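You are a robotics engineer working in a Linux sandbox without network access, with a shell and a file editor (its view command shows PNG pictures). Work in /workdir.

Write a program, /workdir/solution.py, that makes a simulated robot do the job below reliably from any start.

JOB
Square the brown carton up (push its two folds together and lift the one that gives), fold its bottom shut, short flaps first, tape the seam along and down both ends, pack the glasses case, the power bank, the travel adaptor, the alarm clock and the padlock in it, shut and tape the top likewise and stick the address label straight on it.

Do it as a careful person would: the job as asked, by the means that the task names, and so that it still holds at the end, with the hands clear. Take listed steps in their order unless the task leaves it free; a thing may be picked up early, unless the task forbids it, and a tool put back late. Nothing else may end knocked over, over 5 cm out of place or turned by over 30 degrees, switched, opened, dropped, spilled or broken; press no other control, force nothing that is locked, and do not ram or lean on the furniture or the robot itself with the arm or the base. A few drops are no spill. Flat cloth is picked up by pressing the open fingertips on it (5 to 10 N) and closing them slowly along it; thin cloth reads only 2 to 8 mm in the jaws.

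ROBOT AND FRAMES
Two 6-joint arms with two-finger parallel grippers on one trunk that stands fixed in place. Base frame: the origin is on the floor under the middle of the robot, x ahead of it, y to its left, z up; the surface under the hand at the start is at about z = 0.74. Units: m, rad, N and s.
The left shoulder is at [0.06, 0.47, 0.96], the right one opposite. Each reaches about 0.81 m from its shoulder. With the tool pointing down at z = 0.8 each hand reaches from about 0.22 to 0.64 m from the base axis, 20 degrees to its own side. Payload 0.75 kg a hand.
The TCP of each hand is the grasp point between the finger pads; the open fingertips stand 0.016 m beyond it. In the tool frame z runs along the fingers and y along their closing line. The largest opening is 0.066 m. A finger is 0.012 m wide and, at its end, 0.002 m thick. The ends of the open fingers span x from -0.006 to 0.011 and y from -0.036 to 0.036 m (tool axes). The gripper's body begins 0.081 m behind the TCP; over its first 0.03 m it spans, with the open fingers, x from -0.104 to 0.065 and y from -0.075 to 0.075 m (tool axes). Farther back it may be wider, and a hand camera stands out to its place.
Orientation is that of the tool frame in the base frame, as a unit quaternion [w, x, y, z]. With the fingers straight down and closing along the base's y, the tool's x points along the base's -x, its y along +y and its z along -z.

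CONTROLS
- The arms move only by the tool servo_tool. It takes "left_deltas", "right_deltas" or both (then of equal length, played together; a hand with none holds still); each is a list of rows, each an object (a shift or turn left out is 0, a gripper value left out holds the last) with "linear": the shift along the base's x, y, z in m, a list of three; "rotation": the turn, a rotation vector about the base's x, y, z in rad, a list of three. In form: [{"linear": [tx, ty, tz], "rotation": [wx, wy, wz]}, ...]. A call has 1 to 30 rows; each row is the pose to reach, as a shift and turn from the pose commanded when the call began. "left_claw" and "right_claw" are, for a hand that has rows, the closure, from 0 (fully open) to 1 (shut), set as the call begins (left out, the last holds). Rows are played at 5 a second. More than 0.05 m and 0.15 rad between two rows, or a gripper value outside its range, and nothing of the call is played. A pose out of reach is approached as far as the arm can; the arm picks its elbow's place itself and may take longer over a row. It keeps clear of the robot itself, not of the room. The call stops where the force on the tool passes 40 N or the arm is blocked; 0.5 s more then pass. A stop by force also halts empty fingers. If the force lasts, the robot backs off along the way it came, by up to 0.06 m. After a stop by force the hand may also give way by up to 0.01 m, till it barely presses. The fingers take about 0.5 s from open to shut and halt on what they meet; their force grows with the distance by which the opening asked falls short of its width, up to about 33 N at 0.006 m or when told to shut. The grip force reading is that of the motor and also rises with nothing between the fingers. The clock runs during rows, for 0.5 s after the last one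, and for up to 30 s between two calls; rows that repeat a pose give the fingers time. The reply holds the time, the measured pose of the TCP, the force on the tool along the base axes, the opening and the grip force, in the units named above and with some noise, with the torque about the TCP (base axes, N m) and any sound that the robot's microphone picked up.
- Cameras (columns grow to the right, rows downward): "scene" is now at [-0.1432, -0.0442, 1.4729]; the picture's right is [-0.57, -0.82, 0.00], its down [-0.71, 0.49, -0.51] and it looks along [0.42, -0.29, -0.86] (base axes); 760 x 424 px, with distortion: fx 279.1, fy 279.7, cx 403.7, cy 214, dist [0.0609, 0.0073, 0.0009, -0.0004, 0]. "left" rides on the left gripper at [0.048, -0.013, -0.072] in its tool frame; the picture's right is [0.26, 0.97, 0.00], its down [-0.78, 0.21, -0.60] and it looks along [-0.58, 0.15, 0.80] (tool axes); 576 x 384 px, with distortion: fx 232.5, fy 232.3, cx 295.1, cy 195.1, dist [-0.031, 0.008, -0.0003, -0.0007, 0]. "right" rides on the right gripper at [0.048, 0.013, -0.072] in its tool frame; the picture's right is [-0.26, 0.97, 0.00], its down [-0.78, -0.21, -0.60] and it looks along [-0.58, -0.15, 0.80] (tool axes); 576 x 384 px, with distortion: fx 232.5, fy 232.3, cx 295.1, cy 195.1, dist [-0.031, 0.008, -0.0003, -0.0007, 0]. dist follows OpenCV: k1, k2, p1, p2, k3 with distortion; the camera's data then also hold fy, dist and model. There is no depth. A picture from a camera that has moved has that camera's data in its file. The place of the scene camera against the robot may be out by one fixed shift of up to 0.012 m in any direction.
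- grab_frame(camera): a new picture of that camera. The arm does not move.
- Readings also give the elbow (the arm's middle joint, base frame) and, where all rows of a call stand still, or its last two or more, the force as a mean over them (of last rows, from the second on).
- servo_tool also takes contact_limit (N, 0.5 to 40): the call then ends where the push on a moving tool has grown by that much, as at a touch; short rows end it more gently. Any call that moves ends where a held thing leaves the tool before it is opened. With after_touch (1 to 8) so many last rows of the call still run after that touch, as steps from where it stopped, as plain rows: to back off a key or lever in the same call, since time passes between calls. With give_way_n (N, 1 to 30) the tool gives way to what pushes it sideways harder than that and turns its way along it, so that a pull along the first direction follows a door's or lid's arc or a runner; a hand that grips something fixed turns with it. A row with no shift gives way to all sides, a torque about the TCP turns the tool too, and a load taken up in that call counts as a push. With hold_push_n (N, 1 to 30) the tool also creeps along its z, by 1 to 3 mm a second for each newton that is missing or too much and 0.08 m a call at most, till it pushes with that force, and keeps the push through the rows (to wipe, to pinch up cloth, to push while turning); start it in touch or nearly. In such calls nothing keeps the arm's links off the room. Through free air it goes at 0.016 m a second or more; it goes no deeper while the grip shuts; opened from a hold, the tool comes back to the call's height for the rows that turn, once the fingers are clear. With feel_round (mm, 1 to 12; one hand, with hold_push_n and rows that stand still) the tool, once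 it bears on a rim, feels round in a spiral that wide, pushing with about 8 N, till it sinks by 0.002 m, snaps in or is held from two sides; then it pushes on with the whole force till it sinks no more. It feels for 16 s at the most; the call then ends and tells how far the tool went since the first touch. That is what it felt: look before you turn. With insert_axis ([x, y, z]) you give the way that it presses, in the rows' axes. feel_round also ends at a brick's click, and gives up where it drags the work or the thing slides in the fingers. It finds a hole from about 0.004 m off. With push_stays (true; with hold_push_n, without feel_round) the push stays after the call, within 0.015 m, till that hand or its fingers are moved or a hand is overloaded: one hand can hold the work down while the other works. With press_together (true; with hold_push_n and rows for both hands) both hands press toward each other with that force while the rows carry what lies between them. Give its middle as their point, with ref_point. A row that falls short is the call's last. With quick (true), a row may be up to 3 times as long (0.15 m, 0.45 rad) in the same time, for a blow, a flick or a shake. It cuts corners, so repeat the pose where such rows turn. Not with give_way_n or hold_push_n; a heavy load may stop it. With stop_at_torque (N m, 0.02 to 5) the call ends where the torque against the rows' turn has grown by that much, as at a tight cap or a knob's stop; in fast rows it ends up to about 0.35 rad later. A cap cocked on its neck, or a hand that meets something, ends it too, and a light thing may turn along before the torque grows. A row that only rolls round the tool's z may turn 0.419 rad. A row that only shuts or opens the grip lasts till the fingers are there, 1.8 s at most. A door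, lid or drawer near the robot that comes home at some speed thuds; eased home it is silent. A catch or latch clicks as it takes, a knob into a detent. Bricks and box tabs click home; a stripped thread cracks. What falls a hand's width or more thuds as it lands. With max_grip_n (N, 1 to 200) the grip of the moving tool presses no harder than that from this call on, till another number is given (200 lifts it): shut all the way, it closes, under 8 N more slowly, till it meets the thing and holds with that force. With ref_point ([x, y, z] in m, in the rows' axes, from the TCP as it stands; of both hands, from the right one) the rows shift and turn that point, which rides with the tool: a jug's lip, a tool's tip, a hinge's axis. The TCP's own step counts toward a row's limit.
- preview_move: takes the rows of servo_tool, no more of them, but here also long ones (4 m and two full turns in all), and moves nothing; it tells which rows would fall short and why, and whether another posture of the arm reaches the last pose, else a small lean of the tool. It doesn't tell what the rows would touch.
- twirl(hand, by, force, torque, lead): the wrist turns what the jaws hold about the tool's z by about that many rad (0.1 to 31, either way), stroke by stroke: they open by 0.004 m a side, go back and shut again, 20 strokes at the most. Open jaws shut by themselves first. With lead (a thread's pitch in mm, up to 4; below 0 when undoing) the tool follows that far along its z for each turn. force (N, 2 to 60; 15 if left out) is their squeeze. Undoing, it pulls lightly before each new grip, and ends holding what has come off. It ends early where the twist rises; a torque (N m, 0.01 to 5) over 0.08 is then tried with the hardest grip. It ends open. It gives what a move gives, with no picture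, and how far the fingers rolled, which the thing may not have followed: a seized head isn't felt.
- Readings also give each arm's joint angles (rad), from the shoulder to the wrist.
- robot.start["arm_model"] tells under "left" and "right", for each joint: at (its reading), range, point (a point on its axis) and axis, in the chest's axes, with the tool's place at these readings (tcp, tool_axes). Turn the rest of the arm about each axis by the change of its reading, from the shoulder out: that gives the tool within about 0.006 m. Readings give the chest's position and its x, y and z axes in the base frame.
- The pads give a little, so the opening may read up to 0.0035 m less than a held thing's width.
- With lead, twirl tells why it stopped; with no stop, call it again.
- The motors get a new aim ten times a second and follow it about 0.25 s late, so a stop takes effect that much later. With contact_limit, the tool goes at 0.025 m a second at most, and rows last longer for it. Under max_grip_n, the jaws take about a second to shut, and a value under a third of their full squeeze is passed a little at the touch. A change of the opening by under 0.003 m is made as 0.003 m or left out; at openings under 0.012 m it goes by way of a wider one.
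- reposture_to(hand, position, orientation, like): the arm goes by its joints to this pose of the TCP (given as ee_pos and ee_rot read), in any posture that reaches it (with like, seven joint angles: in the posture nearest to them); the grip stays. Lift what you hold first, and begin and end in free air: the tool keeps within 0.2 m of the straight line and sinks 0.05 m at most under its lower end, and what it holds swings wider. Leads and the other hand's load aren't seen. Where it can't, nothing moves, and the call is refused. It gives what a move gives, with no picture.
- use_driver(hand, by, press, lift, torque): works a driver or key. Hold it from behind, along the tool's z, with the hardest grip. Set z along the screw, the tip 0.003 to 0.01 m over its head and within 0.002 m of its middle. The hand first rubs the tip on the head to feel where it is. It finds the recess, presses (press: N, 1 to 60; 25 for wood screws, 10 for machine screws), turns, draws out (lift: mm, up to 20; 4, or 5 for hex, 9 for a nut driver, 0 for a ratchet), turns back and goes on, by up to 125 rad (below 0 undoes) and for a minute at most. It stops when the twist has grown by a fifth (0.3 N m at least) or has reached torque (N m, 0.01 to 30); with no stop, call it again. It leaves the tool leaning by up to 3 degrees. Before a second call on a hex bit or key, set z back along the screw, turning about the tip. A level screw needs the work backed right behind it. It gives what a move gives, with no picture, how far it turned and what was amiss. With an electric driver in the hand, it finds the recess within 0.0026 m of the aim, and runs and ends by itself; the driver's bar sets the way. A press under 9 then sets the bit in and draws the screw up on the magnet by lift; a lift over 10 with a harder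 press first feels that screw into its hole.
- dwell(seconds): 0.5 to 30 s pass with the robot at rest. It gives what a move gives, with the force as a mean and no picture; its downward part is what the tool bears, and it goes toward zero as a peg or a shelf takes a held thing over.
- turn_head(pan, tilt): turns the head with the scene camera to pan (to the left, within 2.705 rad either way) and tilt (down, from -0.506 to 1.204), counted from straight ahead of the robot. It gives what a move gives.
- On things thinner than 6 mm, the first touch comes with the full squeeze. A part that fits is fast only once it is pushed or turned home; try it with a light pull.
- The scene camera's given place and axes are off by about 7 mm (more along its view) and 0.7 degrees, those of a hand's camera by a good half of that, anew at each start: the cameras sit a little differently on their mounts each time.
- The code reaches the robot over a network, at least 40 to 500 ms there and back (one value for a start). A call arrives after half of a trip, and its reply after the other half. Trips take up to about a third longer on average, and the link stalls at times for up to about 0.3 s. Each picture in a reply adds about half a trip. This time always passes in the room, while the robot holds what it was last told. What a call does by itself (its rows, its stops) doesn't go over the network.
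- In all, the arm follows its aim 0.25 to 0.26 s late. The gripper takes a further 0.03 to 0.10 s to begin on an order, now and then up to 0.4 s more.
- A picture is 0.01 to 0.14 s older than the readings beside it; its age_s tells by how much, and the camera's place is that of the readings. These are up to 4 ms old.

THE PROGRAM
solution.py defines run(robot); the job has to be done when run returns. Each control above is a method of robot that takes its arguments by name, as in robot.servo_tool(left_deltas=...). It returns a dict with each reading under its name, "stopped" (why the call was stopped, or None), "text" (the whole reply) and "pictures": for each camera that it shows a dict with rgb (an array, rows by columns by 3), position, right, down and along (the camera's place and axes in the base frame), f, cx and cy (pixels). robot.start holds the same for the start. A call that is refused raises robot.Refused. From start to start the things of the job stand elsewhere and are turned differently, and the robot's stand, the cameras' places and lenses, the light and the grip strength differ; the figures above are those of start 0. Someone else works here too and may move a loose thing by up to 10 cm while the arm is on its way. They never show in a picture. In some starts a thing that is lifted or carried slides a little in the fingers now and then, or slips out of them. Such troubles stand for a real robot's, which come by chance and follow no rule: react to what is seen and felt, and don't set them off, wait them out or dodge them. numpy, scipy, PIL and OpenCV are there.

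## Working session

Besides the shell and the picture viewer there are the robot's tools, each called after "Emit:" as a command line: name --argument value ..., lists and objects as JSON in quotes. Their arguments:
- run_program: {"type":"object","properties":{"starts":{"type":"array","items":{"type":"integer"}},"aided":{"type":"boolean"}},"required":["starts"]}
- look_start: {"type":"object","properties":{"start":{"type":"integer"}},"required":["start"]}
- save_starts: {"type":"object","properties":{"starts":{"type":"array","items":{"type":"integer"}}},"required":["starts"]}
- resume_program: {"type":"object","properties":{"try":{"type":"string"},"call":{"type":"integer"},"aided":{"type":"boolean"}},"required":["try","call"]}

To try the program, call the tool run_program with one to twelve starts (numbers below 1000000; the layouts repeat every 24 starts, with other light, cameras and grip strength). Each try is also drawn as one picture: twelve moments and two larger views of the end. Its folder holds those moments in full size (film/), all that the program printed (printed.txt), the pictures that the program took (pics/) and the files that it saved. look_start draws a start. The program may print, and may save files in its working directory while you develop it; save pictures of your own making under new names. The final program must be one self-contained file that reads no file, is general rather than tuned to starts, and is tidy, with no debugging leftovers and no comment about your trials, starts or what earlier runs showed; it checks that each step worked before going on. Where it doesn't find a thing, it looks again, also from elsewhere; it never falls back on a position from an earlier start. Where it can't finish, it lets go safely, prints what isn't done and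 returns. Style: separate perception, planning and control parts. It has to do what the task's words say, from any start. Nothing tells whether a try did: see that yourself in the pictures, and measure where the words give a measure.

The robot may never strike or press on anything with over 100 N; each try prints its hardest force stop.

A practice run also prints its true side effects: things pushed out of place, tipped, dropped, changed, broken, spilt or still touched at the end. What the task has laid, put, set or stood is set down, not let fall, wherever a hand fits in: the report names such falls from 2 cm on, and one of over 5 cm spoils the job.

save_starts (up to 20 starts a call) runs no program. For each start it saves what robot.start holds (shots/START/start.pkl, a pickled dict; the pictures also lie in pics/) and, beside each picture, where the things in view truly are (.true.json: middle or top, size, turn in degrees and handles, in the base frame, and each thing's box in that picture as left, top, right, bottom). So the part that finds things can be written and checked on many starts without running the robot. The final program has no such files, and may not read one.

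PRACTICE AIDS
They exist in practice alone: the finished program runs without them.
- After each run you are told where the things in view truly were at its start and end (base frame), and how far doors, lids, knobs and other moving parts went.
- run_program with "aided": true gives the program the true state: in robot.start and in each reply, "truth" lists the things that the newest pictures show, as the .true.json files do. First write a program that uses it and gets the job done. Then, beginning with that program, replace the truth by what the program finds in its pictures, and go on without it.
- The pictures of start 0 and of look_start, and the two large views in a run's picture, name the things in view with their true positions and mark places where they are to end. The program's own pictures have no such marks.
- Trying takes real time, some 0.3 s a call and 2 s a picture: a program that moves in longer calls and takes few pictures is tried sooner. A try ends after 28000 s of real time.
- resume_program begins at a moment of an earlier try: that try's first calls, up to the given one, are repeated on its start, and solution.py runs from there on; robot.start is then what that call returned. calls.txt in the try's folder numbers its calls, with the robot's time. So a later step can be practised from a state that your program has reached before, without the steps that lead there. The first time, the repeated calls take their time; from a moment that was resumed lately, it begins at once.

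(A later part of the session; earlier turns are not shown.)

```bash
cd /workdir; cat src/50_* src/55_* src/60_*
```

```text
# ======================================================================== control

ROW_TIME = 0.2
FORCE_STEP = 2.5                       # most that a push changes from row to row
HOME = {'left': vec(-0.1, -0.5, 1.9, 0, 1.5, 0), 'right': vec(-0.1, -0.5, 1.9, 0, 1.5, 0)}
AWAY = vec(-0.9, -0.8, 2.15, 0, 1.45, 0)


class Stopped(Trouble):
    """A move ended early: the arm met something, or what it held left the fingers."""


class Arm:
    """One arm's state. Poses and postures here are true ones, not readings."""

    def __init__(self, side):
        self.side = side
        self.offsets = np.zeros(6)     # true joint angles minus their readings
        self.mount = np.zeros(6)       # turn and shift of the hand camera on its mount
        self.push, self.pushing = ZERO, ZERO       # the force wanted, and how far it is built up
        self.push_point = FINGERTIP
        self.load = None               # mass, and its place in the tool frame
        self.held = np.zeros((0, 4))   # balls that fill what the hand holds
        self.taken = None              # the name of that thing, its frame on the table and the pose of the grasp
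        self.direction = np.zeros(6)   # the way that each joint last moved

    def read(self, reply):
        self.reading = np.delete(reply[self.side + '_joint angles'], 2)
        self.read_position = vec(*reply[self.side + '_ee_pos'])
        self.opening = reply[self.side + '_opening']

    @property
    def pose(self):
        p, R = forward(self.side, self.reading + self.offsets)
        return p + self.read_position - forward(self.side, self.reading)[0], R

    @property
    def aim(self):
        return forward(self.side, self.posture)

    @property
    def balls(self):
        return np.r_[hand_balls(self.opening), self.held]

    def command_for(self, q):
        """The joint command at which the soft joints settle on q, with the load and the push."""
        weight = own_weight(self.side, q)
        p, R = forward(self.side, q)
        loads = [(p + R @ self.push_point, self.pushing, 6)]
        if self.load:
            loads.append((p + R @ self.load[1], 9.81 * self.load[0] * Z, 6))
        friction = 0.00085 * vec(2, 5 + 1.3 * abs(weight[1]), 3 + 1.3 * abs(weight[2]), 3, 3, 3)
        return q - self.offsets - SAG * weight + GIVE * joint_torques(self.side, q, loads) + friction * self.direction

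    def step_to(self, q):
        """Advance by one row; gives the pose to command."""
        self.direction = np.clip(self.direction + (q - self.posture) / 0.003, -1, 1)
        change = self.push - self.pushing
        self.pushing = self.pushing + change * min(1, FORCE_STEP / (norm(change) + 1e-9))
        self.posture = q
        return forward(self.side, self.command_for(q))

    def recalibrate(self, offsets, mount):
        self.posture = self.posture + offsets - self.offsets
        self.offsets, self.mount = offsets, mount

    def empty(self):
        self.held, self.taken, self.load, self.push_point = self.held[:0], None, None, FINGERTIP

    def settle(self):
        """Take the present place for the aim, as after a stop."""
        self.push, self.pushing, self.direction = ZERO, ZERO, np.zeros(6)
        self.posture = self.reading + self.offsets
        self.commanded = forward(self.side, self.command_for(self.posture))


class Rig:
    """Moves the two arms and takes pictures."""

    def __init__(self, robot):
        self.robot = robot
        self.arms = {side: Arm(side) for side in SIDES}
        self.left, self.right = self.arms['left'], self.arms['right']
        self.blocks = {'table': Block(BASE, (0, 2), (-2, 2), (0, TABLE_Z))}
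        self.scene_error = np.zeros(6)
        self.sounds = []
        for arm in self.arms.values():
            arm.read(robot.start)
            arm.settle()

    def call(self, control, **arguments):
        try:
            reply = getattr(self.robot, control)(**arguments)
        except self.robot.Refused as refusal:
            raise Trouble(f'{control} was refused: {refusal}') from refusal
        if 'left_ee_pos' in reply:
            for arm in self.arms.values():
                arm.read(reply)
        self.sounds += [line for line in reply['text'].splitlines() if line.startswith('heard')]
        return reply

    def heard(self, sound):
        """Whether this was heard since the last time of asking."""
        sounds, self.sounds = self.sounds, []
        return any(sound in line for line in sounds)

    def look(self, camera='scene'):
        picture = self.call('grab_frame', camera=camera)['pictures'][camera]
        if camera == 'scene':
            return View(picture).correct(self.scene_error)
        arm = self.arms[camera]
        return View(picture, arm).correct(arm.mount, arm.offsets)

    def wait(self, seconds):
        self.call('dwell', seconds=seconds)

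    def reposture(self, side, q):
        """Go by the joints; this also makes the commanded pose known exactly."""
        arm = self.arms[side]
        arm.commanded = p, R = arm.step_to(q)
        x, y, z, w = Rotation.from_matrix(R).as_quat()
        reply = self.call('reposture_to', hand=side, position=p.tolist(), orientation=[w, x, y, z],
                          like=np.insert(arm.command_for(q), 2, 0).tolist())
        if reply['stopped']:
            arm.settle()
            raise Stopped(reply['stopped'])

    def play(self, paths, claws=None, **options):
        """Play one posture a row for each side in paths, and more rows while a push builds up."""
        arms = [self.arms[side] for side in paths]
        ramp = max(norm(arm.push - arm.pushing) for arm in arms) / FORCE_STEP
        rows = [[arm.commanded for arm in arms]]
        for i in range(max(int(np.ceil(ramp - 1e-6)), *map(len, paths.values()))):
            steps = list(zip(rows[-1], [arm.step_to(path[min(i, len(path) - 1)]) for arm, path in zip(arms, paths.values())]))
            parts = max(int(separation(a, b, 0.048, 0.145)) + 1 for a, b in steps)
            rows += zip(*[between(a, b, np.arange(1, parts + 1) / parts) for a, b in steps])
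        for first in range(1, len(rows), 30):
            arguments = {side + '_claw': float(closure) for side, closure in (claws or {}).items()}
            for arm, poses in zip(arms, zip(*rows[first:first + 30])):
                arguments[arm.side + '_deltas'] = [{'linear': (p - arm.commanded[0]).tolist(),
                                                    'rotation': rotvec_of(R @ arm.commanded[1].T).tolist()}
                                                   for p, R in poses]
                arm.commanded = poses[-1]
            stopped = self.call('servo_tool', **arguments, **options)['stopped']
            if stopped:
                for arm in arms:
                    arm.settle()
                raise Stopped(stopped)

    def move(self, speed=0.15, turn_speed=0.55, claws=None, **goals):
        """Straight moves of one hand or both together, each through a pose or a list of poses."""
        ways = {side: [self.arms[side].aim] + (goal if isinstance(goal, list) else [goal])
                for side, goal in goals.items()}
        legs = max(map(len, ways.values())) - 1
        ways = {side: way + way[-1:] * (legs + 1 - len(way)) for side, way in ways.items()}
        times = np.cumsum([0] + [1e-4 + max(separation(*way[i:i + 2], speed, turn_speed) for way in ways.values())
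                                 for i in range(legs)])
        rows = np.linspace(0, times[-1], int(times[-1] / ROW_TIME) + 2)[1:]
        progress = np.minimum(np.interp(rows, times, np.arange(legs + 1)), legs - 1e-9)
        paths = {}
        for side, way in ways.items():
            poses = [between(way[int(s)], way[int(s) + 1], [s % 1])[0] for s in progress]
            paths[side] = follow(inverse(side, *stacked(poses)), self.arms[side].posture)
            if slack(np.r_[[self.arms[side].posture], paths[side]]) < -0.4:
                raise Trouble(f'the {side} arm cannot follow a move')
        self.play(paths, claws)

    def hold(self, rows=1, claws=None, sides=SIDES, **options):
        """Stand still for some rows, while a push changes or the jaws move."""
        self.play({side: [self.arms[side].posture] * rows for side in sides}, claws, **options)

    def grip(self, side, closure, rows=4, **options):
        self.hold(rows, {side: closure}, [side], **options)

    def press(self, rows=1, claws=None, **pushes):
        """Stand still while the hands come to push with these forces."""
        for side, push in pushes.items():
            self.arms[side].push = push
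        self.hold(rows, claws, list(pushes))

    def back_off(self, side):
        """Draw the fingers back and up, as far as the arm allows."""
        p, R = self.arms[side].aim
        for way in (0.04 * Z - 0.04 * R[:, 2], 0.02 * Z - 0.03 * R[:, 2], 0.04 * Z):
            if slack(follow(inverse(side, *stacked(filled_in([(p, R), (p + way, R)]))), self.arms[side].posture)) > -0.1:
                return self.move(0.08, **{side: (p + way, R)})

    def reaches(self, side, poses):
        return best_postures(side, *stacked(filled_in(poses)))[0] > 0.05

    def gap(self, side, ignore=()):
        """A function from postures to their clearance in the room as it is now."""
        other = self.arms[SIDES[side == 'left']]
        blocks = ROBOT_BODY + [block for name, block in self.blocks.items() if name not in ignore]
        balls = arm_balls(other.side, other.posture, other.balls)
        return lambda q: clearance(side, q, self.arms[side].balls, blocks, balls)

    def travel(self, side, goal, then=(), claw=None, pace=1.0, margin=0.025):
        """Go round everything to a posture, or to a pose in the posture that suits the poses after it."""
        arm = self.arms[side]
        if isinstance(goal, tuple):
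            room, path = best_postures(side, *stacked(filled_in([goal, *then])), arm.posture)
            if room < -0.15:
                raise Trouble(f'the {side} arm does not reach')
            goal = path[0]
        route = plan_route(arm.posture, goal, self.gap(side), margin)
        rows = []
        for a, b in zip(route, route[1:]):
            p, R = forward(side, a + np.linspace(0, 1, 41)[:, None] * (b - a))
            steps = np.maximum(norm(np.diff(p, axis=0), axis=1) / 0.04,
                               norm(rotvec_of(R[1:] @ R[:-1].transpose(0, 2, 1)), axis=1) / 0.12)
            steps = np.cumsum(np.r_[0, np.maximum(steps, np.abs(b - a).max() / 40 / 0.2) / pace + 1e-6])
            marks = np.linspace(0, steps[-1], int(steps[-1]) + 2)[1:]
            rows += [a + f * (b - a) for f in np.interp(marks, steps, np.linspace(0, 1, 41))] + [b]
        self.play({side: rows[:-1]}, None if claw is None else {side: claw})
        if np.abs(arm.reading + arm.offsets - goal).max() > 0.4:
            self.reposture(side, goal)


# ======================================================================== what is known of the bench

class Bench:
    """Keeps track of the table and the things on it from pictures, and tells the rig what is in its way."""

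    def __init__(self, rig):
        self.rig = rig
        self.tints = {}                # how each camera renders the table top
        self.table = None
        self.places = {}               # the frames of the carton, the gun, the label and the items on the table

    def look(self, camera='scene'):
        view = self.rig.look(camera)
        if camera not in self.tints:
            self.tints[camera] = table_colour([view])
        view.table_colour = self.tints[camera]
        return view

    def note(self, name, frame, solids=None):
        """Record where a thing is; None if it has left the table. The carton's size comes from its solids."""
        if name == 'carton':
            corners = frame.local(np.concatenate(solids))
            blocks = {name: Block(frame, *np.c_[corners.min(0), corners.max(0)])}
        else:
            shape = {'gun': gun_blocks, 'label': lambda f: {'feeder': feeder_block(f)}}
            blocks = shape.get(name, lambda f: {name: item_block(name, f)})(frame or BASE)
        self.places[name] = frame
        self.rig.blocks.update(blocks)
        if frame is None:
            for key in blocks:
                del self.rig.blocks[key]

    def blocks(self, *without):
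        return ROBOT_BODY + [block for name, block in self.rig.blocks.items() if name not in ('table', *without)]

    def fixed_blocks(self):
        return self.blocks('carton', *ITEMS)

    def area(self, near=None, reach=0.14):
        """The part of the table that is searched: all in front of the card, or what lies round a frame."""
        whole = vec(self.table[0] + 0.005, 0.78, self.table[2] + 0.01, self.table[3] - 0.005)
        if near is None:
            return whole
        return np.clip(vec(near.x - reach, near.x + reach, near.y - reach, near.y + reach), whole[[0, 0, 2, 2]], whole[[1, 1, 3, 3]])

    def find(self, name, view, near=None):
        if name == 'gun':
            return find_gun(view, self.area(near, 0.3))
        if name == 'label':
            return find_label(view, LABEL_Z, self.area(near, 0.2))
        return find_item(view, name, self.area(near, 0.11 + ITEMS[name].length / 2))

    def survey(self, view):
        """Note everything in a picture of the bench as it is set out; gives the names of what it does not show."""
        found = {name: self.find(name, view) for name in ('gun', 'label', *ITEMS)}
        found['carton'] = find_flat_carton(view, self.table)
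        for name, frame in found.items():
            if frame:
                self.note(name, frame, lying_carton(frame, 2))
        card = found['label'] and find_card(view, self.table, found['label'])
        if card:
            self.rig.blocks['card'] = card
        return [name for name in found if name not in self.places]

    def calibrate(self, scene, hands):
        """Correct the arms and cameras by these pictures; whether the result agrees with them."""
        for side, views in hands.items():
            self.tints[side] = table_colour(views)
            for view in views:
                view.table_colour = self.tints[side]
        things = {name: (self.places[name], item_solid(name)[None], ITEM_LOOKS[name][0], is_dark) for name in ITEMS}
        things['label'] = self.places['label'], label_solid(LABEL_Z)[None], either(is_white, is_green), is_purple
        things['carton'] = self.places['carton'], np.array(lying_carton(BASE, 2)), is_board, is_dark
        calibration = Calibration(scene, hands, self.table, things)
        if calibration.solve() < 0.65:
            return False
        self.table, self.rig.scene_error = calibration.values['table'], calibration.values['scene']
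        for side in hands:
            self.rig.arms[side].recalibrate(calibration.values[side, 'offsets'], calibration.values[side, 'mount'])
        return True

    def fit_carton(self, shape, guess, spread, cameras=('scene',), **options):
        """Fit shape(frame, *rest) from a guess (x, y, yaw, *rest) and note it; gives frame, rest and share."""
        views = [self.look(camera) for camera in cameras]
        guesses = np.atleast_2d(guess)
        values, share = max((fit(views, lambda v: shape(Frame(*v[:3]), *v[3:]), guess, spread, is_board, **options)
                             for guess in guesses), key=lambda result: result[1])
        frame = Frame(*values[:3])
        if share > 0.3:
            self.note('carton', frame, shape(frame, *values[3:]))
        return frame, values[3:], share


# ======================================================================== the job: getting ready, moving things

class Preparation:
    """The first steps: look round, calibrate, and make room for the carton."""

    def __init__(self, robot):
        self.rig = Rig(robot)
        self.bench = Bench(self.rig)
        self.plan = {}                 # for each stage of the work, the stage and its site
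        self.origins = {}              # where the gun and the label's feeder stood at first

    @property
    def carton(self):
        return self.bench.places['carton']

    def attempt(self, step, *arguments, tries=3):
        """Do a step; after trouble, let go and do it again. Every step begins by looking at how things stand."""
        for tries_left in reversed(range(tries)):
            try:
                return step(*arguments)
            except Trouble as trouble:
                print(f'{step.__name__}: {trouble}')
                self.let_go()
                if not tries_left:
                    raise

    def let_go(self):
        """Stop pushing, put back what the hands hold and take them clear."""
        rig = self.rig
        rig.press(left=ZERO, right=ZERO)
        for side, arm in rig.arms.items():
            if arm.opening < 0.008:
                arm.empty()
            if arm.taken:
                self.set_down(side, *arm.taken)
            else:
                rig.grip(side, max(0.8 - arm.opening / MAX_OPENING, 0), max_grip_n=200)
                rig.back_off(side)
            rig.reposture(side, arm.posture)
        self.withdraw()

    def withdraw(self, *sides):
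        """Take the hands out of the scene camera's view."""
        for side in sides or SIDES:
            self.rig.travel(side, AWAY, claw=0)

    def look_round(self):
        rig, bench = self.rig, self.bench
        rig.blocks.update(unknown=Block(BASE, (0, 2), (-2, 2), (0, 0.84)), card=Block(BASE, (0.66, 2), (-2, 2), (0, 1.02)))
        for side, arm in rig.arms.items():
            rig.reposture(side, arm.posture - vec(0, 0.08, 0, 0, 0, 0))
        self.withdraw()
        for pan, tilt in ((-0.25, 0.85), (0.1, 0.95), (-0.6, 0.9), (-0.25, 0.85)):
            rig.call('turn_head', pan=pan, tilt=tilt)
            view = bench.look()
            if bench.table is None:
                bench.table = find_table(view)
            missing = bench.survey(view)
            if not missing and pan == -0.25:
                del rig.blocks['unknown']
                return
        raise Trouble('not found: ' + ', '.join(missing))

    def calibrate(self):
        rig, bench = self.rig, self.bench
        scene = bench.look()
        bench.survey(scene)
        items = np.mean([bench.places[name].at(0, 0, TABLE_Z) for name in ITEMS], 0)
        targets = {'left': (items + self.carton.at(0, 0.1, TABLE_Z)) / 2, 'right': self.carton.at(0, 0, TABLE_Z)}
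        rig.blocks['unknown'] = Block(BASE, (0, 2), (-2, 2), (0, 0.82))
        hands = {side: [] for side in SIDES}
        for side, arm in rig.arms.items():
            for posture in calibration_postures(side, targets[side], rig.look(side), arm.posture, bench.blocks()):
                rig.travel(side, posture)
                hands[side].append(rig.look(side))
            self.withdraw(side)
        del rig.blocks['unknown']
        if not bench.calibrate(scene, hands):
            raise Trouble('the cameras do not agree')
        bench.survey(bench.look())
        self.origins = {name: bench.places[name] for name in ('gun', 'label')}
        self.plan = plan_sites(bench.table, bench.fixed_blocks(), self.carton)

    def relocate(self, *names):
        """Look for things with the arms out of the way, first round the place where each was last."""
        self.withdraw()
        view = self.bench.look()
        for name in names:
            frame = self.bench.find(name, view, self.bench.places[name]) or self.bench.find(name, view)
            if frame is None:
                raise Trouble(f'the {name} is not to be seen')
            self.bench.note(name, frame)

    def take(self, side, name, hold):
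        """Look at an item from close by, grasp it and lift it a little."""
        rig, bench, arm = self.rig, self.bench, self.rig.arms[side]
        frame, width = bench.places[name], ITEMS[name].width
        symmetry = 360 / len(holds(name, True))
        rig.travel(side, frame.pose(grasping(*hold, 0.07)), [frame.pose(grasping(*hold))], claw=0)
        for _ in range(3):
            seen = bench.find(name, bench.look(side), frame)
            if seen is None:
                raise Trouble(f'the {name} is not under the hand')
            seen = Frame(seen.x, seen.y, frame.yaw + wrap(seen.yaw - frame.yaw, symmetry))
            bench.note(name, seen)
            (distance, angle), frame = frame.gap(seen), seen
            if distance > 0.03 or angle > 35:
                raise Trouble(f'the {name} is not where it was')
            rig.move(**{side: frame.pose(grasping(*hold, 0.05))}, claws={side: max(1 - (width + 0.016) / MAX_OPENING, 0)})
            if distance < 0.006 and angle < 6:
                break
        grasp = frame.pose(grasping(*hold))
        rig.move(0.05, **{side: grasp})
        rig.grip(side, 1, 5, max_grip_n=200)
        if not width - 0.018 < arm.opening < MAX_OPENING - 0.003:
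            raise Trouble(f'the fingers missed the {name}')
        block = item_block(name, frame)
        points = frame.world(np.array([(w, 0, TABLE_Z + 0.025) for w in block.centre[0] + vec(-1, 0, 1) * (block.half[0] - 0.02)]))
        arm.held = np.c_[(points - grasp[0]) @ grasp[1], np.full(3, 0.025)]
        arm.taken = name, frame, grasp
        bench.note(name, None)
        rig.move(0.08, **{side: shifted(grasp, 0.055 * Z)})

    def release(self, side):
        arm = self.rig.arms[side]
        if arm.opening < 0.008:
            raise Trouble(f'the {arm.taken[0]} slipped out')
        self.rig.grip(side, max(1 - (arm.opening + 0.016) / MAX_OPENING, 0))
        arm.empty()

    def set_down(self, side, name, frame, grasp):
        """Put what a hand holds on the table."""
        self.rig.travel(side, shifted(grasp, 0.05 * Z), [grasp], margin=0.01)
        self.rig.move(0.06, **{side: grasp})
        self.release(side)
        self.bench.note(name, frame)
        self.rig.move(0.1, **{side: shifted(grasp, 0.06 * unit(Z - grasp[1][:, 2]))})

    def carry(self, name, wanted):
        """Bring an item to one of the spots that are wanted, or at least to the other hand."""
        rig, bench = self.rig, self.bench
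        loose = [block for other, block in rig.blocks.items() if other in ITEMS and other != name]
        _, side, hold, spot = plan_move(name, bench.places[name], wanted, bench.table, bench.blocks(*ITEMS), loose)
        self.withdraw(SIDES[side == 'left'])
        self.take(side, name, hold)
        self.set_down(side, name, spot, spot.pose(grasping(*hold)))

    def for_packing(self, name, spots, carton):
        """Which spots let the right hand take an item for packing while the carton stands open in this frame."""
        blocks = self.bench.blocks('carton', name) + [Block(carton, (-0.105, 0.105), (-0.132, 0.132), (0, 0.945))]
        return rate_holds('right', name, holds(name, True), spots, self.bench.table, blocks) > 0.7

    def flat_slide(self):
        return plan_slide(self.carton, self.plan['square'][1], FLAT_PRINT, self.bench.table, self.bench.fixed_blocks())

    def make_room(self):
        """Move the items that lie where the carton or the arms will pass, the easiest first."""
        bench = self.bench
        self.relocate(*ITEMS)
        swept = [stage.swept(site) for stage, site in self.plan.values()]
        swept += [np.c_[frame.world(FLAT_PRINT), np.full(len(FLAT_PRINT), 0.01)] for frame in self.flat_slide()]
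        swept = np.concatenate(swept)
        for _ in range(4 * len(ITEMS)):
            in_the_way = [name for name in ITEMS if not out_of_the_way(name, bench.places[name].numbers[None], swept)[0]]
            if not in_the_way:
                return
            name = max(in_the_way, key=self.ease)
            plain = [hold for hold in holds(name) if hold[1] in (90, 60) and not hold[2]]
            by_left = rate_holds('left', name, plain, SPOTS, bench.table, bench.blocks(name)) > 0.7
            wanted = np.maximum(3.0 * by_left, 4.0 * self.for_packing(name, SPOTS, self.plan['pack'][1]))
            self.carry(name, wanted * out_of_the_way(name, SPOTS, swept + (0, 0, 0, 0.01)))
        raise Trouble('items stay in the way')

    def ease(self, name):
        """How easily an item can be taken; those on the left come first, since the others are handed across."""
        frame, loose = self.bench.places[name], [self.rig.blocks[other] for other in ITEMS if other != name]
        return frame.y + max(rate_hold_here(side, name, hold, frame, self.bench.blocks(*ITEMS), loose) - awkwardness(hold)
                             for side in SIDES for hold in holds(name))
```

```bash
cd /workdir; cat src/62_* src/64_* src/66_*; cat dev/hooks.py
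```

```text
# ======================================================================== the job: erecting the carton

class Erecting(Preparation):
    """From the flat carton to a square tube that stands on the flaps of its top."""

    def suits(self, stage, enough=0.5):
        """Whether the carton lies well enough for a stage of the work."""
        stage, site = self.plan[stage]
        here, best = stage.rate(np.array([self.carton.numbers, site.numbers]), self.bench.table, self.bench.fixed_blocks(), -9)
        return here > min(enough, best - 0.3)

    def find_lying(self, shears=(2, 20, 40, 60, 80, 100, 125), slides=(0, -0.03)):
        """Look at the lying tube; gives its shear."""
        guesses = [(*self.carton.moved(u=u).numbers, shear) for shear in shears for u in slides]
        _, (shear,), share = self.bench.fit_carton(lying_carton, guesses, (0.02, 0.02, 6, 12), reaches=(16, 10, 6, 3, 2))
        if share < 0.3:
            raise Trouble('the carton is not to be made out')
        return shear

    def find_flat(self):
        self.withdraw()
        frame = find_flat_carton(self.bench.look(), self.bench.table)
        if frame is None:
            raise Trouble('the flat carton is not to be seen')
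        self.bench.note('carton', frame, lying_carton(frame, 2))

    def slide_flat(self):
        """Slide the flat carton to where both hands can work on its folds."""
        rig = self.rig
        for _ in range(5):
            self.find_flat()
            if self.suits('square', 0.7):
                return
            frames = self.flat_slide()
            ways = {side: [frame.pose(on_flat_carton(side, frames[0])) for frame in frames] for side in SIDES}
            ways = {side: way for side, way in ways.items() if side == 'right' or rig.reaches(side, way)}
            for side, way in ways.items():
                rig.travel(side, shifted(way[0], 0.04 * Z), way, claw=0)
            rig.move(0.05, **{side: way[0] for side, way in ways.items()})
            rig.press(**dict.fromkeys(ways, -12 / len(ways) * Z))
            for side, way in ways.items():
                rig.arms[side].push = rig.arms[side].push + 4 / len(ways) * unit(way[-1][0] - way[0][0])
            rig.move(0.06, 0.25, **ways)
            rig.press(**dict.fromkeys(ways, ZERO))
            self.bench.note('carton', frames[-1], lying_carton(frames[-1], 2))
            rig.move(0.1, **{side: shifted(way[-1], 0.05 * Z) for side, way in ways.items()})
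        raise Trouble('the flat carton does not slide into place')

    def square(self):
        """Open the tube, and bend it past square until its creases have given enough for it to stay open."""
        effort = 1.0
        for _ in range(5):
            self.withdraw()
            shear = self.find_lying()
            if shear > 80:
                return
            if shear > 50 and not self.suits('square', 0):
                self.shift(self.plan['square'][1], partial(beside_lying, shear))
            elif self.raise_fold(shear, effort):
                self.overbend()
            else:
                effort += 0.15
        raise Trouble('the carton does not stay square')

    def raise_fold(self, shear, effort):
        """Push the folds together and lift the one that gives; whether the tube opened."""
        rig, frame = self.rig, self.carton
        steps = [(shear, np.interp(shear, *np.array(SQUARING).T[:2]), 0)] + [step for step in SQUARING if step[0] > shear + 3]
        rising = frame.poses(raising_fold(step[0]) for step in steps)
        low, outside, beside = frame.poses([at_low_fold(), at_low_fold(0.02), at_rising_fold(shear, 0.02)])
        rig.travel('right', shifted(beside, 0.04 * Z), rising, claw=1)
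        rig.travel('left', shifted(outside, 0.04 * Z), [low], claw=1)
        rig.left.push = -3 * Z
        rig.move(0.05, left=outside, right=beside)
        rig.move(0.03, left=low, right=rising[0])
        for (angle, together, down), last in zip(steps, steps[:1] + steps):
            together *= effort if angle < 20 else 1
            rig.left.push, rig.right.push = -together * frame.U - 3 * Z, together * frame.U - down * Z
            rig.move(0.05, left=low, right=frame.poses(raising_fold(a) for a in np.linspace(last[0], angle, 4)[1:]))
            if angle == 25 and self.find_lying((2, angle)) < 12:
                self.let_go()
                return False
        rig.left.push = ZERO
        rig.move(0.04, left=frame.pose(LEFT_ASIDE))
        return True

    def overbend(self):
        """Hold the tube far past square while its creases give, and let it come back slowly."""
        rig = self.rig
        self.find_lying((110, 125), (-0.03, -0.06))
        frame = self.carton
        rig.right.push = 2 * frame.U - 7 * Z
        rig.move(0.03, right=frame.poses(at_rising_fold(angle) for angle in (125, 132, 139)))
        rig.wait(20)
        rig.right.push = -2 * Z
        rig.move(0.025, right=frame.poses(at_rising_fold(angle) for angle in (130, 120, 110)))
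        rig.right.push = ZERO
        rig.move(0.015, right=frame.poses([at_rising_fold(100), at_rising_fold(90), at_rising_fold(90, 0.04)]))
        rig.move(0.08, right=shifted(rig.right.aim, 0.03 * Z))
        self.bench.note('carton', frame, lying_carton(frame, 60) + lying_carton(frame, 105))

    def shift(self, goal, hold):
        """Slide the carton to a frame between the open hands, whose poses are hold(end, gap)."""
        rig, bench = self.rig, self.bench
        frames = plan_slide(self.carton, goal, FOOTPRINT, bench.table, bench.fixed_blocks())
        self.squeeze(frames, [hold] * len(frames), 7)
        rig.blocks['carton'].frame = bench.places['carton'] = goal

    def squeeze(self, frames, holds, force, lift=0.0, first=None):
        """Take the carton between the open hands and carry it through frames, each with its hold(end, gap)."""
        rig, first = self.rig, first or holds[0]
        ways = {side: [frame.pose(hold(end, 0)) for frame, hold in zip(frames, holds)] for side, end in END_OF.items()}
        for side, end in END_OF.items():
            rig.travel(side, frames[0].pose(first(end, 0.035)), ways[side], claw=0)
        rig.move(0.04, **{side: frames[0].pose(first(end, 0)) for side, end in END_OF.items()})
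        rig.press(**{side: lift * Z - force * end * frames[0].U for side, end in END_OF.items()})
        for number, frame in enumerate(frames):
            rig.left.push, rig.right.push = lift * Z - force * frame.U, lift * Z + force * frame.U
            rig.move(0.05, **{side: way[number] for side, way in ways.items()})
        rig.press(left=ZERO, right=ZERO)
        rig.move(0.04, **{side: frames[-1].pose(holds[-1](end, 0.035)) for side, end in END_OF.items()})

    def stand_up(self):
        """Squeeze the square tube between the open hands and turn it onto its end."""
        self.withdraw()
        shear = self.find_lying()
        frames = frames_between(self.carton.moved(u=-0.12 * cos(shear)), self.plan['stand up'][1], 4)
        holds = [partial(standing_up, *step) for step in STANDING_UP]
        self.squeeze(frames[:1] + frames + frames[-1:], holds, 10, 0.6, partial(standing_up, 0, 0.84))
        self.bench.note('carton', frames[-1], standing_carton(frames[-1], HIGH_TOP))


# ======================================================================== the job: shutting an end

SHUT = (90, 90, 90, 90)
HOLDING_DOWN = 16                      # the push that keeps all four flaps shut


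class Shutting(Erecting):
    """Folds the four flaps at the carton's upper end, whose height is `top`, and keeps them held down."""

    def find_standing(self, top, flaps, cameras=('scene',), spread=8):
        """Look at the standing carton, whose flaps are expected at these angles; gives the angles."""
        _, (shear, *flaps), share = self.bench.fit_carton(
            lambda frame, shear, *upper: standing_carton(frame, top, upper, shear), (*self.carton.numbers, 90, *flaps),
            (0.02, 0.02, 6, 3) + (spread,) * 4, cameras, reaches=(16, 10, 6, 3, 2))
        if share < 0.3:
            raise Trouble('the carton is not to be made out')
        return flaps

    def shut(self, top, stage):
        self.withdraw()
        near, left, far, right = self.find_standing(top, (0, 0, 0, 0))
        self.fold_short_flaps(top, left, right)
        self.pin_short_flaps(top)
        self.find_standing(top, (near, 90, far, 90))
        self.train_far_flap(top, far)
        self.find_standing(top, (near, 75, 40, 75))
        self.fold_near_flap(top, near)
        self.find_standing(top, (90, 90, 40, 90))
        self.fold_far_flap(top, 37)
        self.find_standing(top, (90, 90, 90, 90))

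    def fold_short_flaps(self, top, *angles):
        """Fold both short flaps at once. The right one is overbent and let go, the left one stays held."""
        rig, frame = self.rig, self.carton
        runs = {side: np.linspace(first, last, 8) for side, first, last in zip(SIDES, angles, (97, 118))}
        ways = {side: frame.poses(on_short_flap(end, angle, top) for angle in runs[side]) for side, end in END_OF.items()}
        for side, end in END_OF.items():
            rig.travel(side, frame.pose(on_short_flap(end, runs[side][0], top, 0.035)), ways[side], claw=0)
        rig.move(0.05, **{side: way[0] for side, way in ways.items()})
        for number in range(1, 8):
            for side, end in END_OF.items():
                rig.arms[side].push = -6 * flap_axes(end * frame.U, runs[side][number])[1]
            rig.move(0.05, **{side: way[number] for side, way in ways.items()})
        rig.wait(5)
        rig.right.push, rig.left.push = ZERO, -5 * Z
        rig.move(0.06, left=ways['left'][-1], right=frame.poses(
            [on_short_flap(-1, 95, top), on_short_flap(-1, 70, top), on_short_flap(-1, 70, top, 0.03),
             shifted(on_short_flap(-1, 70, top, 0.03), 0.05 * Z - 0.04 * Y)]))

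    def pin_short_flaps(self, top):
        """Hold both short flaps flat with the right hand alone."""
        rig = self.rig
        self.find_standing(top, (0, 97, 0, 70))
        frame = self.carton
        rig.travel('right', frame.pose(fork(top, 0.12, -0.02)), [frame.pose(fork(top, 0))], margin=0.01)
        rig.move(0.06, right=frame.pose(fork(top, 0.04, -0.012)))
        rig.right.push = -3 * Z
        rig.move(0.03, right=frame.poses([fork(top, 0, -0.012), fork(top, 0)]))
        rig.right.push, rig.left.push = -5 * Z, ZERO
        aside = shifted(on_short_flap(1, 90, top, 0.025), 0.11 * Y)
        rig.move(0.05, left=frame.poses([on_short_flap(1, 90, top, 0.015), aside]), right=frame.pose(fork(top, -0.004)))

    def pinch(self, side, angle, top):
        """Take the left corner of the far (+1) or near (-1) flap."""
        rig, frame = self.rig, self.carton
        rig.travel('left', frame.pose(pinching(side, angle, top, 0.165)),
                   frame.poses(pinching(side, a, top) for a in (angle, 50, 78)), claw=0.4, margin=0.015)
        rig.move(0.05, left=frame.pose(pinching(side, angle, top)))
        rig.grip('left', 1, 6, max_grip_n=20)

    def swing(self, side, angles, top, thrust):
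        """Fold a pinched flap; the thrust toward its crease keeps the carton from sliding."""
        for angle in angles:
            along, out = flap_axes(side * self.carton.W, angle)
            self.rig.left.push = -6 * out - thrust * cos(angle) * along
            self.rig.move(0.03, left=self.carton.pose(pinching(side, angle, top)))

    def train_far_flap(self, top, angle):
        """Fold the far flap over the short ones, so that they stay under it when it springs halfway back."""
        rig, frame = self.rig, self.carton
        self.pinch(1, angle, top)
        self.swing(1, np.linspace(angle, 48, 5)[1:], top, 9)
        rig.right.push = ZERO
        rig.move(0.08, right=frame.poses([fork(top, 0.05), shifted(fork(top, 0.14), -0.03 * X),
                                          shifted(fork(top, 0.14, -0.12), -0.03 * X)]))
        self.swing(1, (64, 78), top, 8)
        rig.wait(4)
        rig.left.push = rig.left.push / 2
        rig.grip('left', 0.75, 3)
        rig.left.push = ZERO
        rig.move(0.05, left=frame.poses([pinching(1, 60, top), pinching(1, 45, top), pinching(1, 45, top, 0.165)]))

    def fold_near_flap(self, top, angle):
        """Fold the near flap with the left hand, and hold it shut with the right."""
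        rig = self.rig
        self.pinch(-1, angle, top)
        rig.press(4, left=-12 * Z)
        self.swing(-1, angle + (78 - angle) * vec(0.13, 0.28, 0.45, 0.7, 1), top, 13)
        self.find_standing(top, (78, 90, 40, 90))
        frame = self.carton
        rig.travel('right', frame.pose(shifted(pressing_near_flap(78, top, 0.05), 0.04 * Z)),
                   [frame.pose(pressing_near_flap(90, top))], claw=0)
        rig.move(0.06, right=frame.poses([pressing_near_flap(78, top, 0.05), pressing_near_flap(78, top)]))
        rig.press(3, right=-5 * flap_axes(-frame.W, 78)[1])
        rig.press(3, {'left': 0.75}, left=ZERO)
        rig.move(0.05, left=shifted(rig.left.aim, 0.07 * frame.U))
        rig.right.push = -14 * Z
        rig.move(0.015, right=frame.pose(pressing_near_flap(90, top)))

    def fold_far_flap(self, top, angle):
        """Shut the far flap with one finger of the left hand, whose other finger comes down on the near flap."""
        rig, frame = self.rig, self.carton
        over = straddling(angle, top, 0.025)
        rig.travel('left', frame.pose(shifted(over, 0.06 * Y + 0.02 * Z)), [frame.pose(straddling(90, top))], claw=0,
                   margin=0.015)
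        rig.move(0.05, left=frame.poses([over, straddling(angle, top)]))
        for angle in np.linspace(angle, 90, 4)[1:]:
            rig.left.push = -6 * flap_axes(frame.W, angle)[1] - 1.5 * Z
            rig.move(0.04, left=frame.pose(straddling(angle, top)))
        rig.press(6, left=-HOLDING_DOWN * Z)
        rig.right.push = ZERO
        rig.move(0.06, right=shifted(rig.right.aim, 0.08 * Z - 0.04 * frame.W))


# ======================================================================== the job: taping an end

class Taping(Shutting):
    """Tapes the seam while the left hand holds the flaps down."""

    def slide_shut(self, top, stage):
        """Slide the carton under both hands to where the gun reaches all of the seam."""
        rig, bench = self.rig, self.bench
        for _ in range(3):
            self.find_standing(top, SHUT)
            if self.suits(stage, 0.7):
                return
            frames = plan_slide(self.carton, self.plan[stage][1], FOOTPRINT, bench.table, bench.fixed_blocks())
            holds = {'left': self.carton.relative(rig.left.aim), 'right': steering(top)}
            ways = {side: [frame.pose(hold) for frame in frames] for side, hold in holds.items()}
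            rig.travel('right', self.carton.pose(steering(top, 0.04)), ways['right'], claw=0, margin=0.015)
            rig.move(0.05, right=ways['right'][0])
            rig.press(left=-8 * Z, right=-8 * Z)
            for side, way in ways.items():
                rig.arms[side].push = -8 * Z + 3 * (way[-1][0] - way[0][0]) / (norm(way[-1][0] - way[0][0]) + 0.005)
            rig.move(0.03, 0.15, **ways)
            rig.press(4, left=-HOLDING_DOWN * Z, right=-2 * Z)
            rig.right.push = ZERO
            rig.move(0.08, right=frames[-1].pose(shifted(steering(top, 0.05), -0.1 * Y)))
            rig.blocks['carton'].frame = bench.places['carton'] = frames[-1]

    def take_gun(self):
        rig, bench, arm = self.rig, self.bench, self.rig.right
        self.withdraw('right')
        frame = bench.find('gun', bench.look())
        if frame is None:
            raise Trouble('the tape gun is not to be seen')
        bench.note('gun', frame)
        rig.travel('right', frame.pose(at_gun(back=0.08)), [frame.pose(at_gun())], claw=0)
        print('GUN', frame, bench.find('gun', bench.look('right'), frame), Dev.truth.get('tape gun'))
        grasp = frame.pose(at_gun())
        rig.move(0.05, right=frame.pose(at_gun(back=0.04)))
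        print('GUN', frame, bench.find('gun', bench.look('right'), frame), Dev.truth.get('tape gun'))
        rig.move(0.05, right=grasp)
        rig.grip('right', 1, 6, max_grip_n=200)
        if not 0.014 < arm.opening < 0.028:
            raise Trouble('the fingers missed the tape gun')
        hand = gun_in_hand(GUN_DROOP)
        arm.load, arm.held = (GUN_MASS, (GUN_CENTRE - GUN_GRIP) @ hand), gun_balls()
        arm.push_point = (ROLLER - GUN_GRIP) @ hand
        arm.taken = 'gun', frame, frame.pose(at_gun(GUN_DROOP))
        bench.note('gun', None)
        rig.move(0.08, right=shifted(grasp, 0.1 * Z))

    def roll(self, steps, top):
        rig = self.rig
        for u, height, tilt, along, up in steps:
            rig.right.push = along * self.carton.U + up * Z
            rig.move(0.03, 0.35, right=self.carton.pose(taping(u, height, tilt, top)))

    def tape(self, top):
        rig, frame = self.rig, self.carton
        rig.travel('right', frame.pose(taping(-0.18, -0.03, 50, top)),
                   frame.poses(taping(*step[:3], top) for step in TAPE_START + TAPE_END), margin=0.015)
        for camera in ('scene', 'left', 'right'):
            self.bench.look(camera)
        self.roll([(-0.152, TAPE_START[0][1], 50, 0, 0), *TAPE_START], top)
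        for camera in ('scene', 'left', 'right'):
            self.bench.look(camera)
        rig.press(left=ZERO)
        rig.move(0.06, claws={'left': 0.8}, left=[shifted(rig.left.aim, 0.025 * Z), *frame.poses([anchoring(top, 0.02), anchoring(top)])])
        rig.press(3, left=-12 * Z)
        for camera in ('scene', 'left', 'right'):
            self.bench.look(camera)
        self.roll(TAPE_END, top)
        for camera in ('scene', 'left', 'right'):
            self.bench.look(camera)
        for tilt in range(-45, -15, 7):
            self.roll([(0.1405, -0.052, tilt, -3.5, 0)], top)
            if rig.heard('snap'):
                break
        rig.right.push = ZERO
        rig.move(0.1, right=frame.poses([taping(0.175, -0.045, tilt, top), taping(0.175, 0.06, -35, top), taping(-0.1, 0.08, 0, top)]))
        rig.press(left=ZERO)
        rig.move(0.06, left=frame.pose(shifted(anchoring(top, 0.04), 0.06 * Y)))


import os,sys,glob,pickle,time
class Dev: n=0; truth={}; clock=0; quiet=False; job=None
_call=Rig.call
def _logged(s,control,**a):
    Dev.n+=1; r=_call(s,control,**a); Dev.clock=r.get('clock',Dev.clock)
    for t in r.get('truth',[]): Dev.truth[t['name']]=dict(t,n=Dev.n)
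    if control in('servo_tool','reposture_to'):
        for k in SIDES:
            if k+'_deltas' in a or a.get('hand')==k:
                h=s.arms[k]; p,R=h.pose; dp,dR=h.aim
                print(f"[{Dev.n} t={Dev.clock:.0f}] {k[0]} p={p.round(3)} e={((p-dp)*1000).round().astype(int)} re={deg(rotvec_of(R@dR.T)).round().astype(int)} f={np.round(r[k+'_wrist_force']).astype(int)} op={h.opening}")
    for l in r['text'].split('\n'):
        if l.startswith(('heard','stopped')) or 'leant' in l: print('   >>',Dev.n,l[:150])
    if control=='grab_frame':
        c=a['camera']; os.makedirs('my',exist_ok=True); p=r['pictures'][c]; name=f'my/{Dev.n:03d}_{c}'; cv2.imwrite(name+'.png',p['rgb'][:,:,::-1])
        pickle.dump({'pic':{k:v for k,v in p.items() if k!='rgb'},'truth':r.get('truth'),'arms':{k:dict(s.arms[k].__dict__) for k in SIDES},'scene_error':s.scene_error},open(name+'.pkl','wb'))
    return r
Rig.call=_logged
def save(rig):
    os.makedirs('st',exist_ok=True); rb=rig.robot; rig.robot=None
    pickle.dump((Dev.job or rig,Dev.n,Dev.truth),open(f'st/{Dev.n}.pk','wb')); rig.robot=rb
def _saving(f):
    def g(s,*a,**k):
        try: return f(s,*a,**k)
        finally: save(s)
    return g
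for _n in('play','reposture','wait'): setattr(Rig,_n,_saving(getattr(Rig,_n)))
def flaps(*only):
    out=[]; o2=[]
    for n,t in Dev.truth.items():
        if t['n']!=Dev.n: continue
        if 'now' in t:
            if abs(t['now'])>0.5: out.append(f"{n.replace('brown carton ','').replace(' flap','').replace(' wall','').replace(' bottom','B').replace(' top','T')}={t['now']:g}")
        elif n=='brown carton' or any(o in n for o in only) or ('tape' in n and 'gun' not in n): o2.append(f"{n.split()[-1]} {t.get('centre',t.get('top'))} yaw {t.get('yaw')} tilt {t.get('tilt')}")
    print('    T',' '.join(sorted(out)),'|','; '.join(o2))
def see(rig,c='scene',*only):
    rig.call('grab_frame',camera=c); flaps(*only); save(rig)
def begin(robot,state=None):
    sys.stdout=open('log.txt','w',buffering=1); rig=Rig(robot)
    if state:
        f=glob.glob(f"/workdir/runs/{state[0]:03d}_*{state[2] if len(state)>2 else str()}/st/{state[1]}.pk*")[0]; d=pickle.load(open(f,'rb'))
        if f.endswith('pk'):
            o,Dev.n,Dev.truth=d; getattr(o,'rig',o).robot=robot; return o
        Dev.n,Dev.truth=d['n'],d['truth']
        for k,h in rig.arms.items(): e=d[k]; h.offsets=e['off']; h.commanded=e['cp'],e['cR']; h.posture=e['dq']; h.direction=e['dir']; h.reading=e['q']; h.read_position=e['rp']; h.opening=e['open']
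        rig.right.mount=np.r_[rad([-0.41,-0.37,0.13]),0.0047,0.0001,-0.0033]; rig.left.mount=np.r_[rad([-0.14,-0.25,0.33]),0,-0.0003,0.0044]
    return rig
def errs(j):
    o=[]
    for k,f in j.bench.places.items():
        t=Dev.truth.get({'label':'address label','carton':'brown carton left wall','gun':'tape gun'}.get(k,k))
        if t and f and k!='carton':
            c=f.moved(w=0.0135*(k=='padlock')); o.append(f"{k.split()[-1][:4]} {((c.origin-t['centre'])[:2]*1000).round().astype(int)} {wrap(f.yaw-t['yaw'],90):.0f}")
    print('ERR',Dev.n,'; '.join(o))
_solve=Calibration.solve
def _s(s):
    r=_solve(s); print('CAL share',round(r,2)); return r
Calibration.solve=_s
_plan_move=plan_move
def plan_move(name,*a):
    c=_plan_move(name,*a); print('MOVE',name,c.side,c.hold,c.spot); return c
def ctruth():
    T=Dev.truth; o={}
    for k,t in T.items():
        if 'now' in t and t['n']>=Dev.n-1: o[k.replace('brown carton ','').replace(' flap','').replace(' wall','').replace(' bottom','B').replace(' top','T')]=t['now']
    t=T.get('brown carton'); s=f"{t['centre']} yaw {t['yaw']+90:.1f} tilt {t.get('tilt')}" if t and t['n']>=Dev.n-1 else ''
    return s+' '+' '.join(f'{k}={v:g}' for k,v in o.items() if abs(v)>0.5)
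_fc=Bench.fit_carton
def _fit(s,*a,**k):
    r=_fc(s,*a,**k); print('FIT',Dev.n,r[0],np.round(r[1],1),round(r[2],2),'| T',ctruth()); return r
Bench.fit_carton=_fit
def steps(robot,cls,todo,state=None):
    import traceback
    j=begin(robot,state)
    if state: j.__class__=cls
    else: j=cls(robot)
    Dev.job=j
    try:
        for s in todo:
            print('STEP',getattr(s,'__name__',s),Dev.n); save(j.rig)
            if isinstance(s,str): j.attempt(getattr(j,s))
            else: s(j)
        print('DONE',Dev.n); save(j.rig)
    except Exception: print('FAILED',Dev.n,''.join(traceback.format_exc().splitlines(True)[-12:]))
Dev.watch=None
def _watching(f):
    def g(s,*a,**k):
        r=f(s,*a,**k)
        if Dev.watch:
            for c in Dev.watch: s.call('grab_frame',camera=c)
            print('  T',ctruth())
        return r
    return g
Rig.move=_watching(Rig.move); Rig.wait=_watching(Rig.wait)
def watch(*c):
    def f(j): Dev.watch=c
    return f
def fin(j): Dev.watch=None; j.withdraw(); j.rig.call('grab_frame',camera='scene'); print('  T',ctruth())
```

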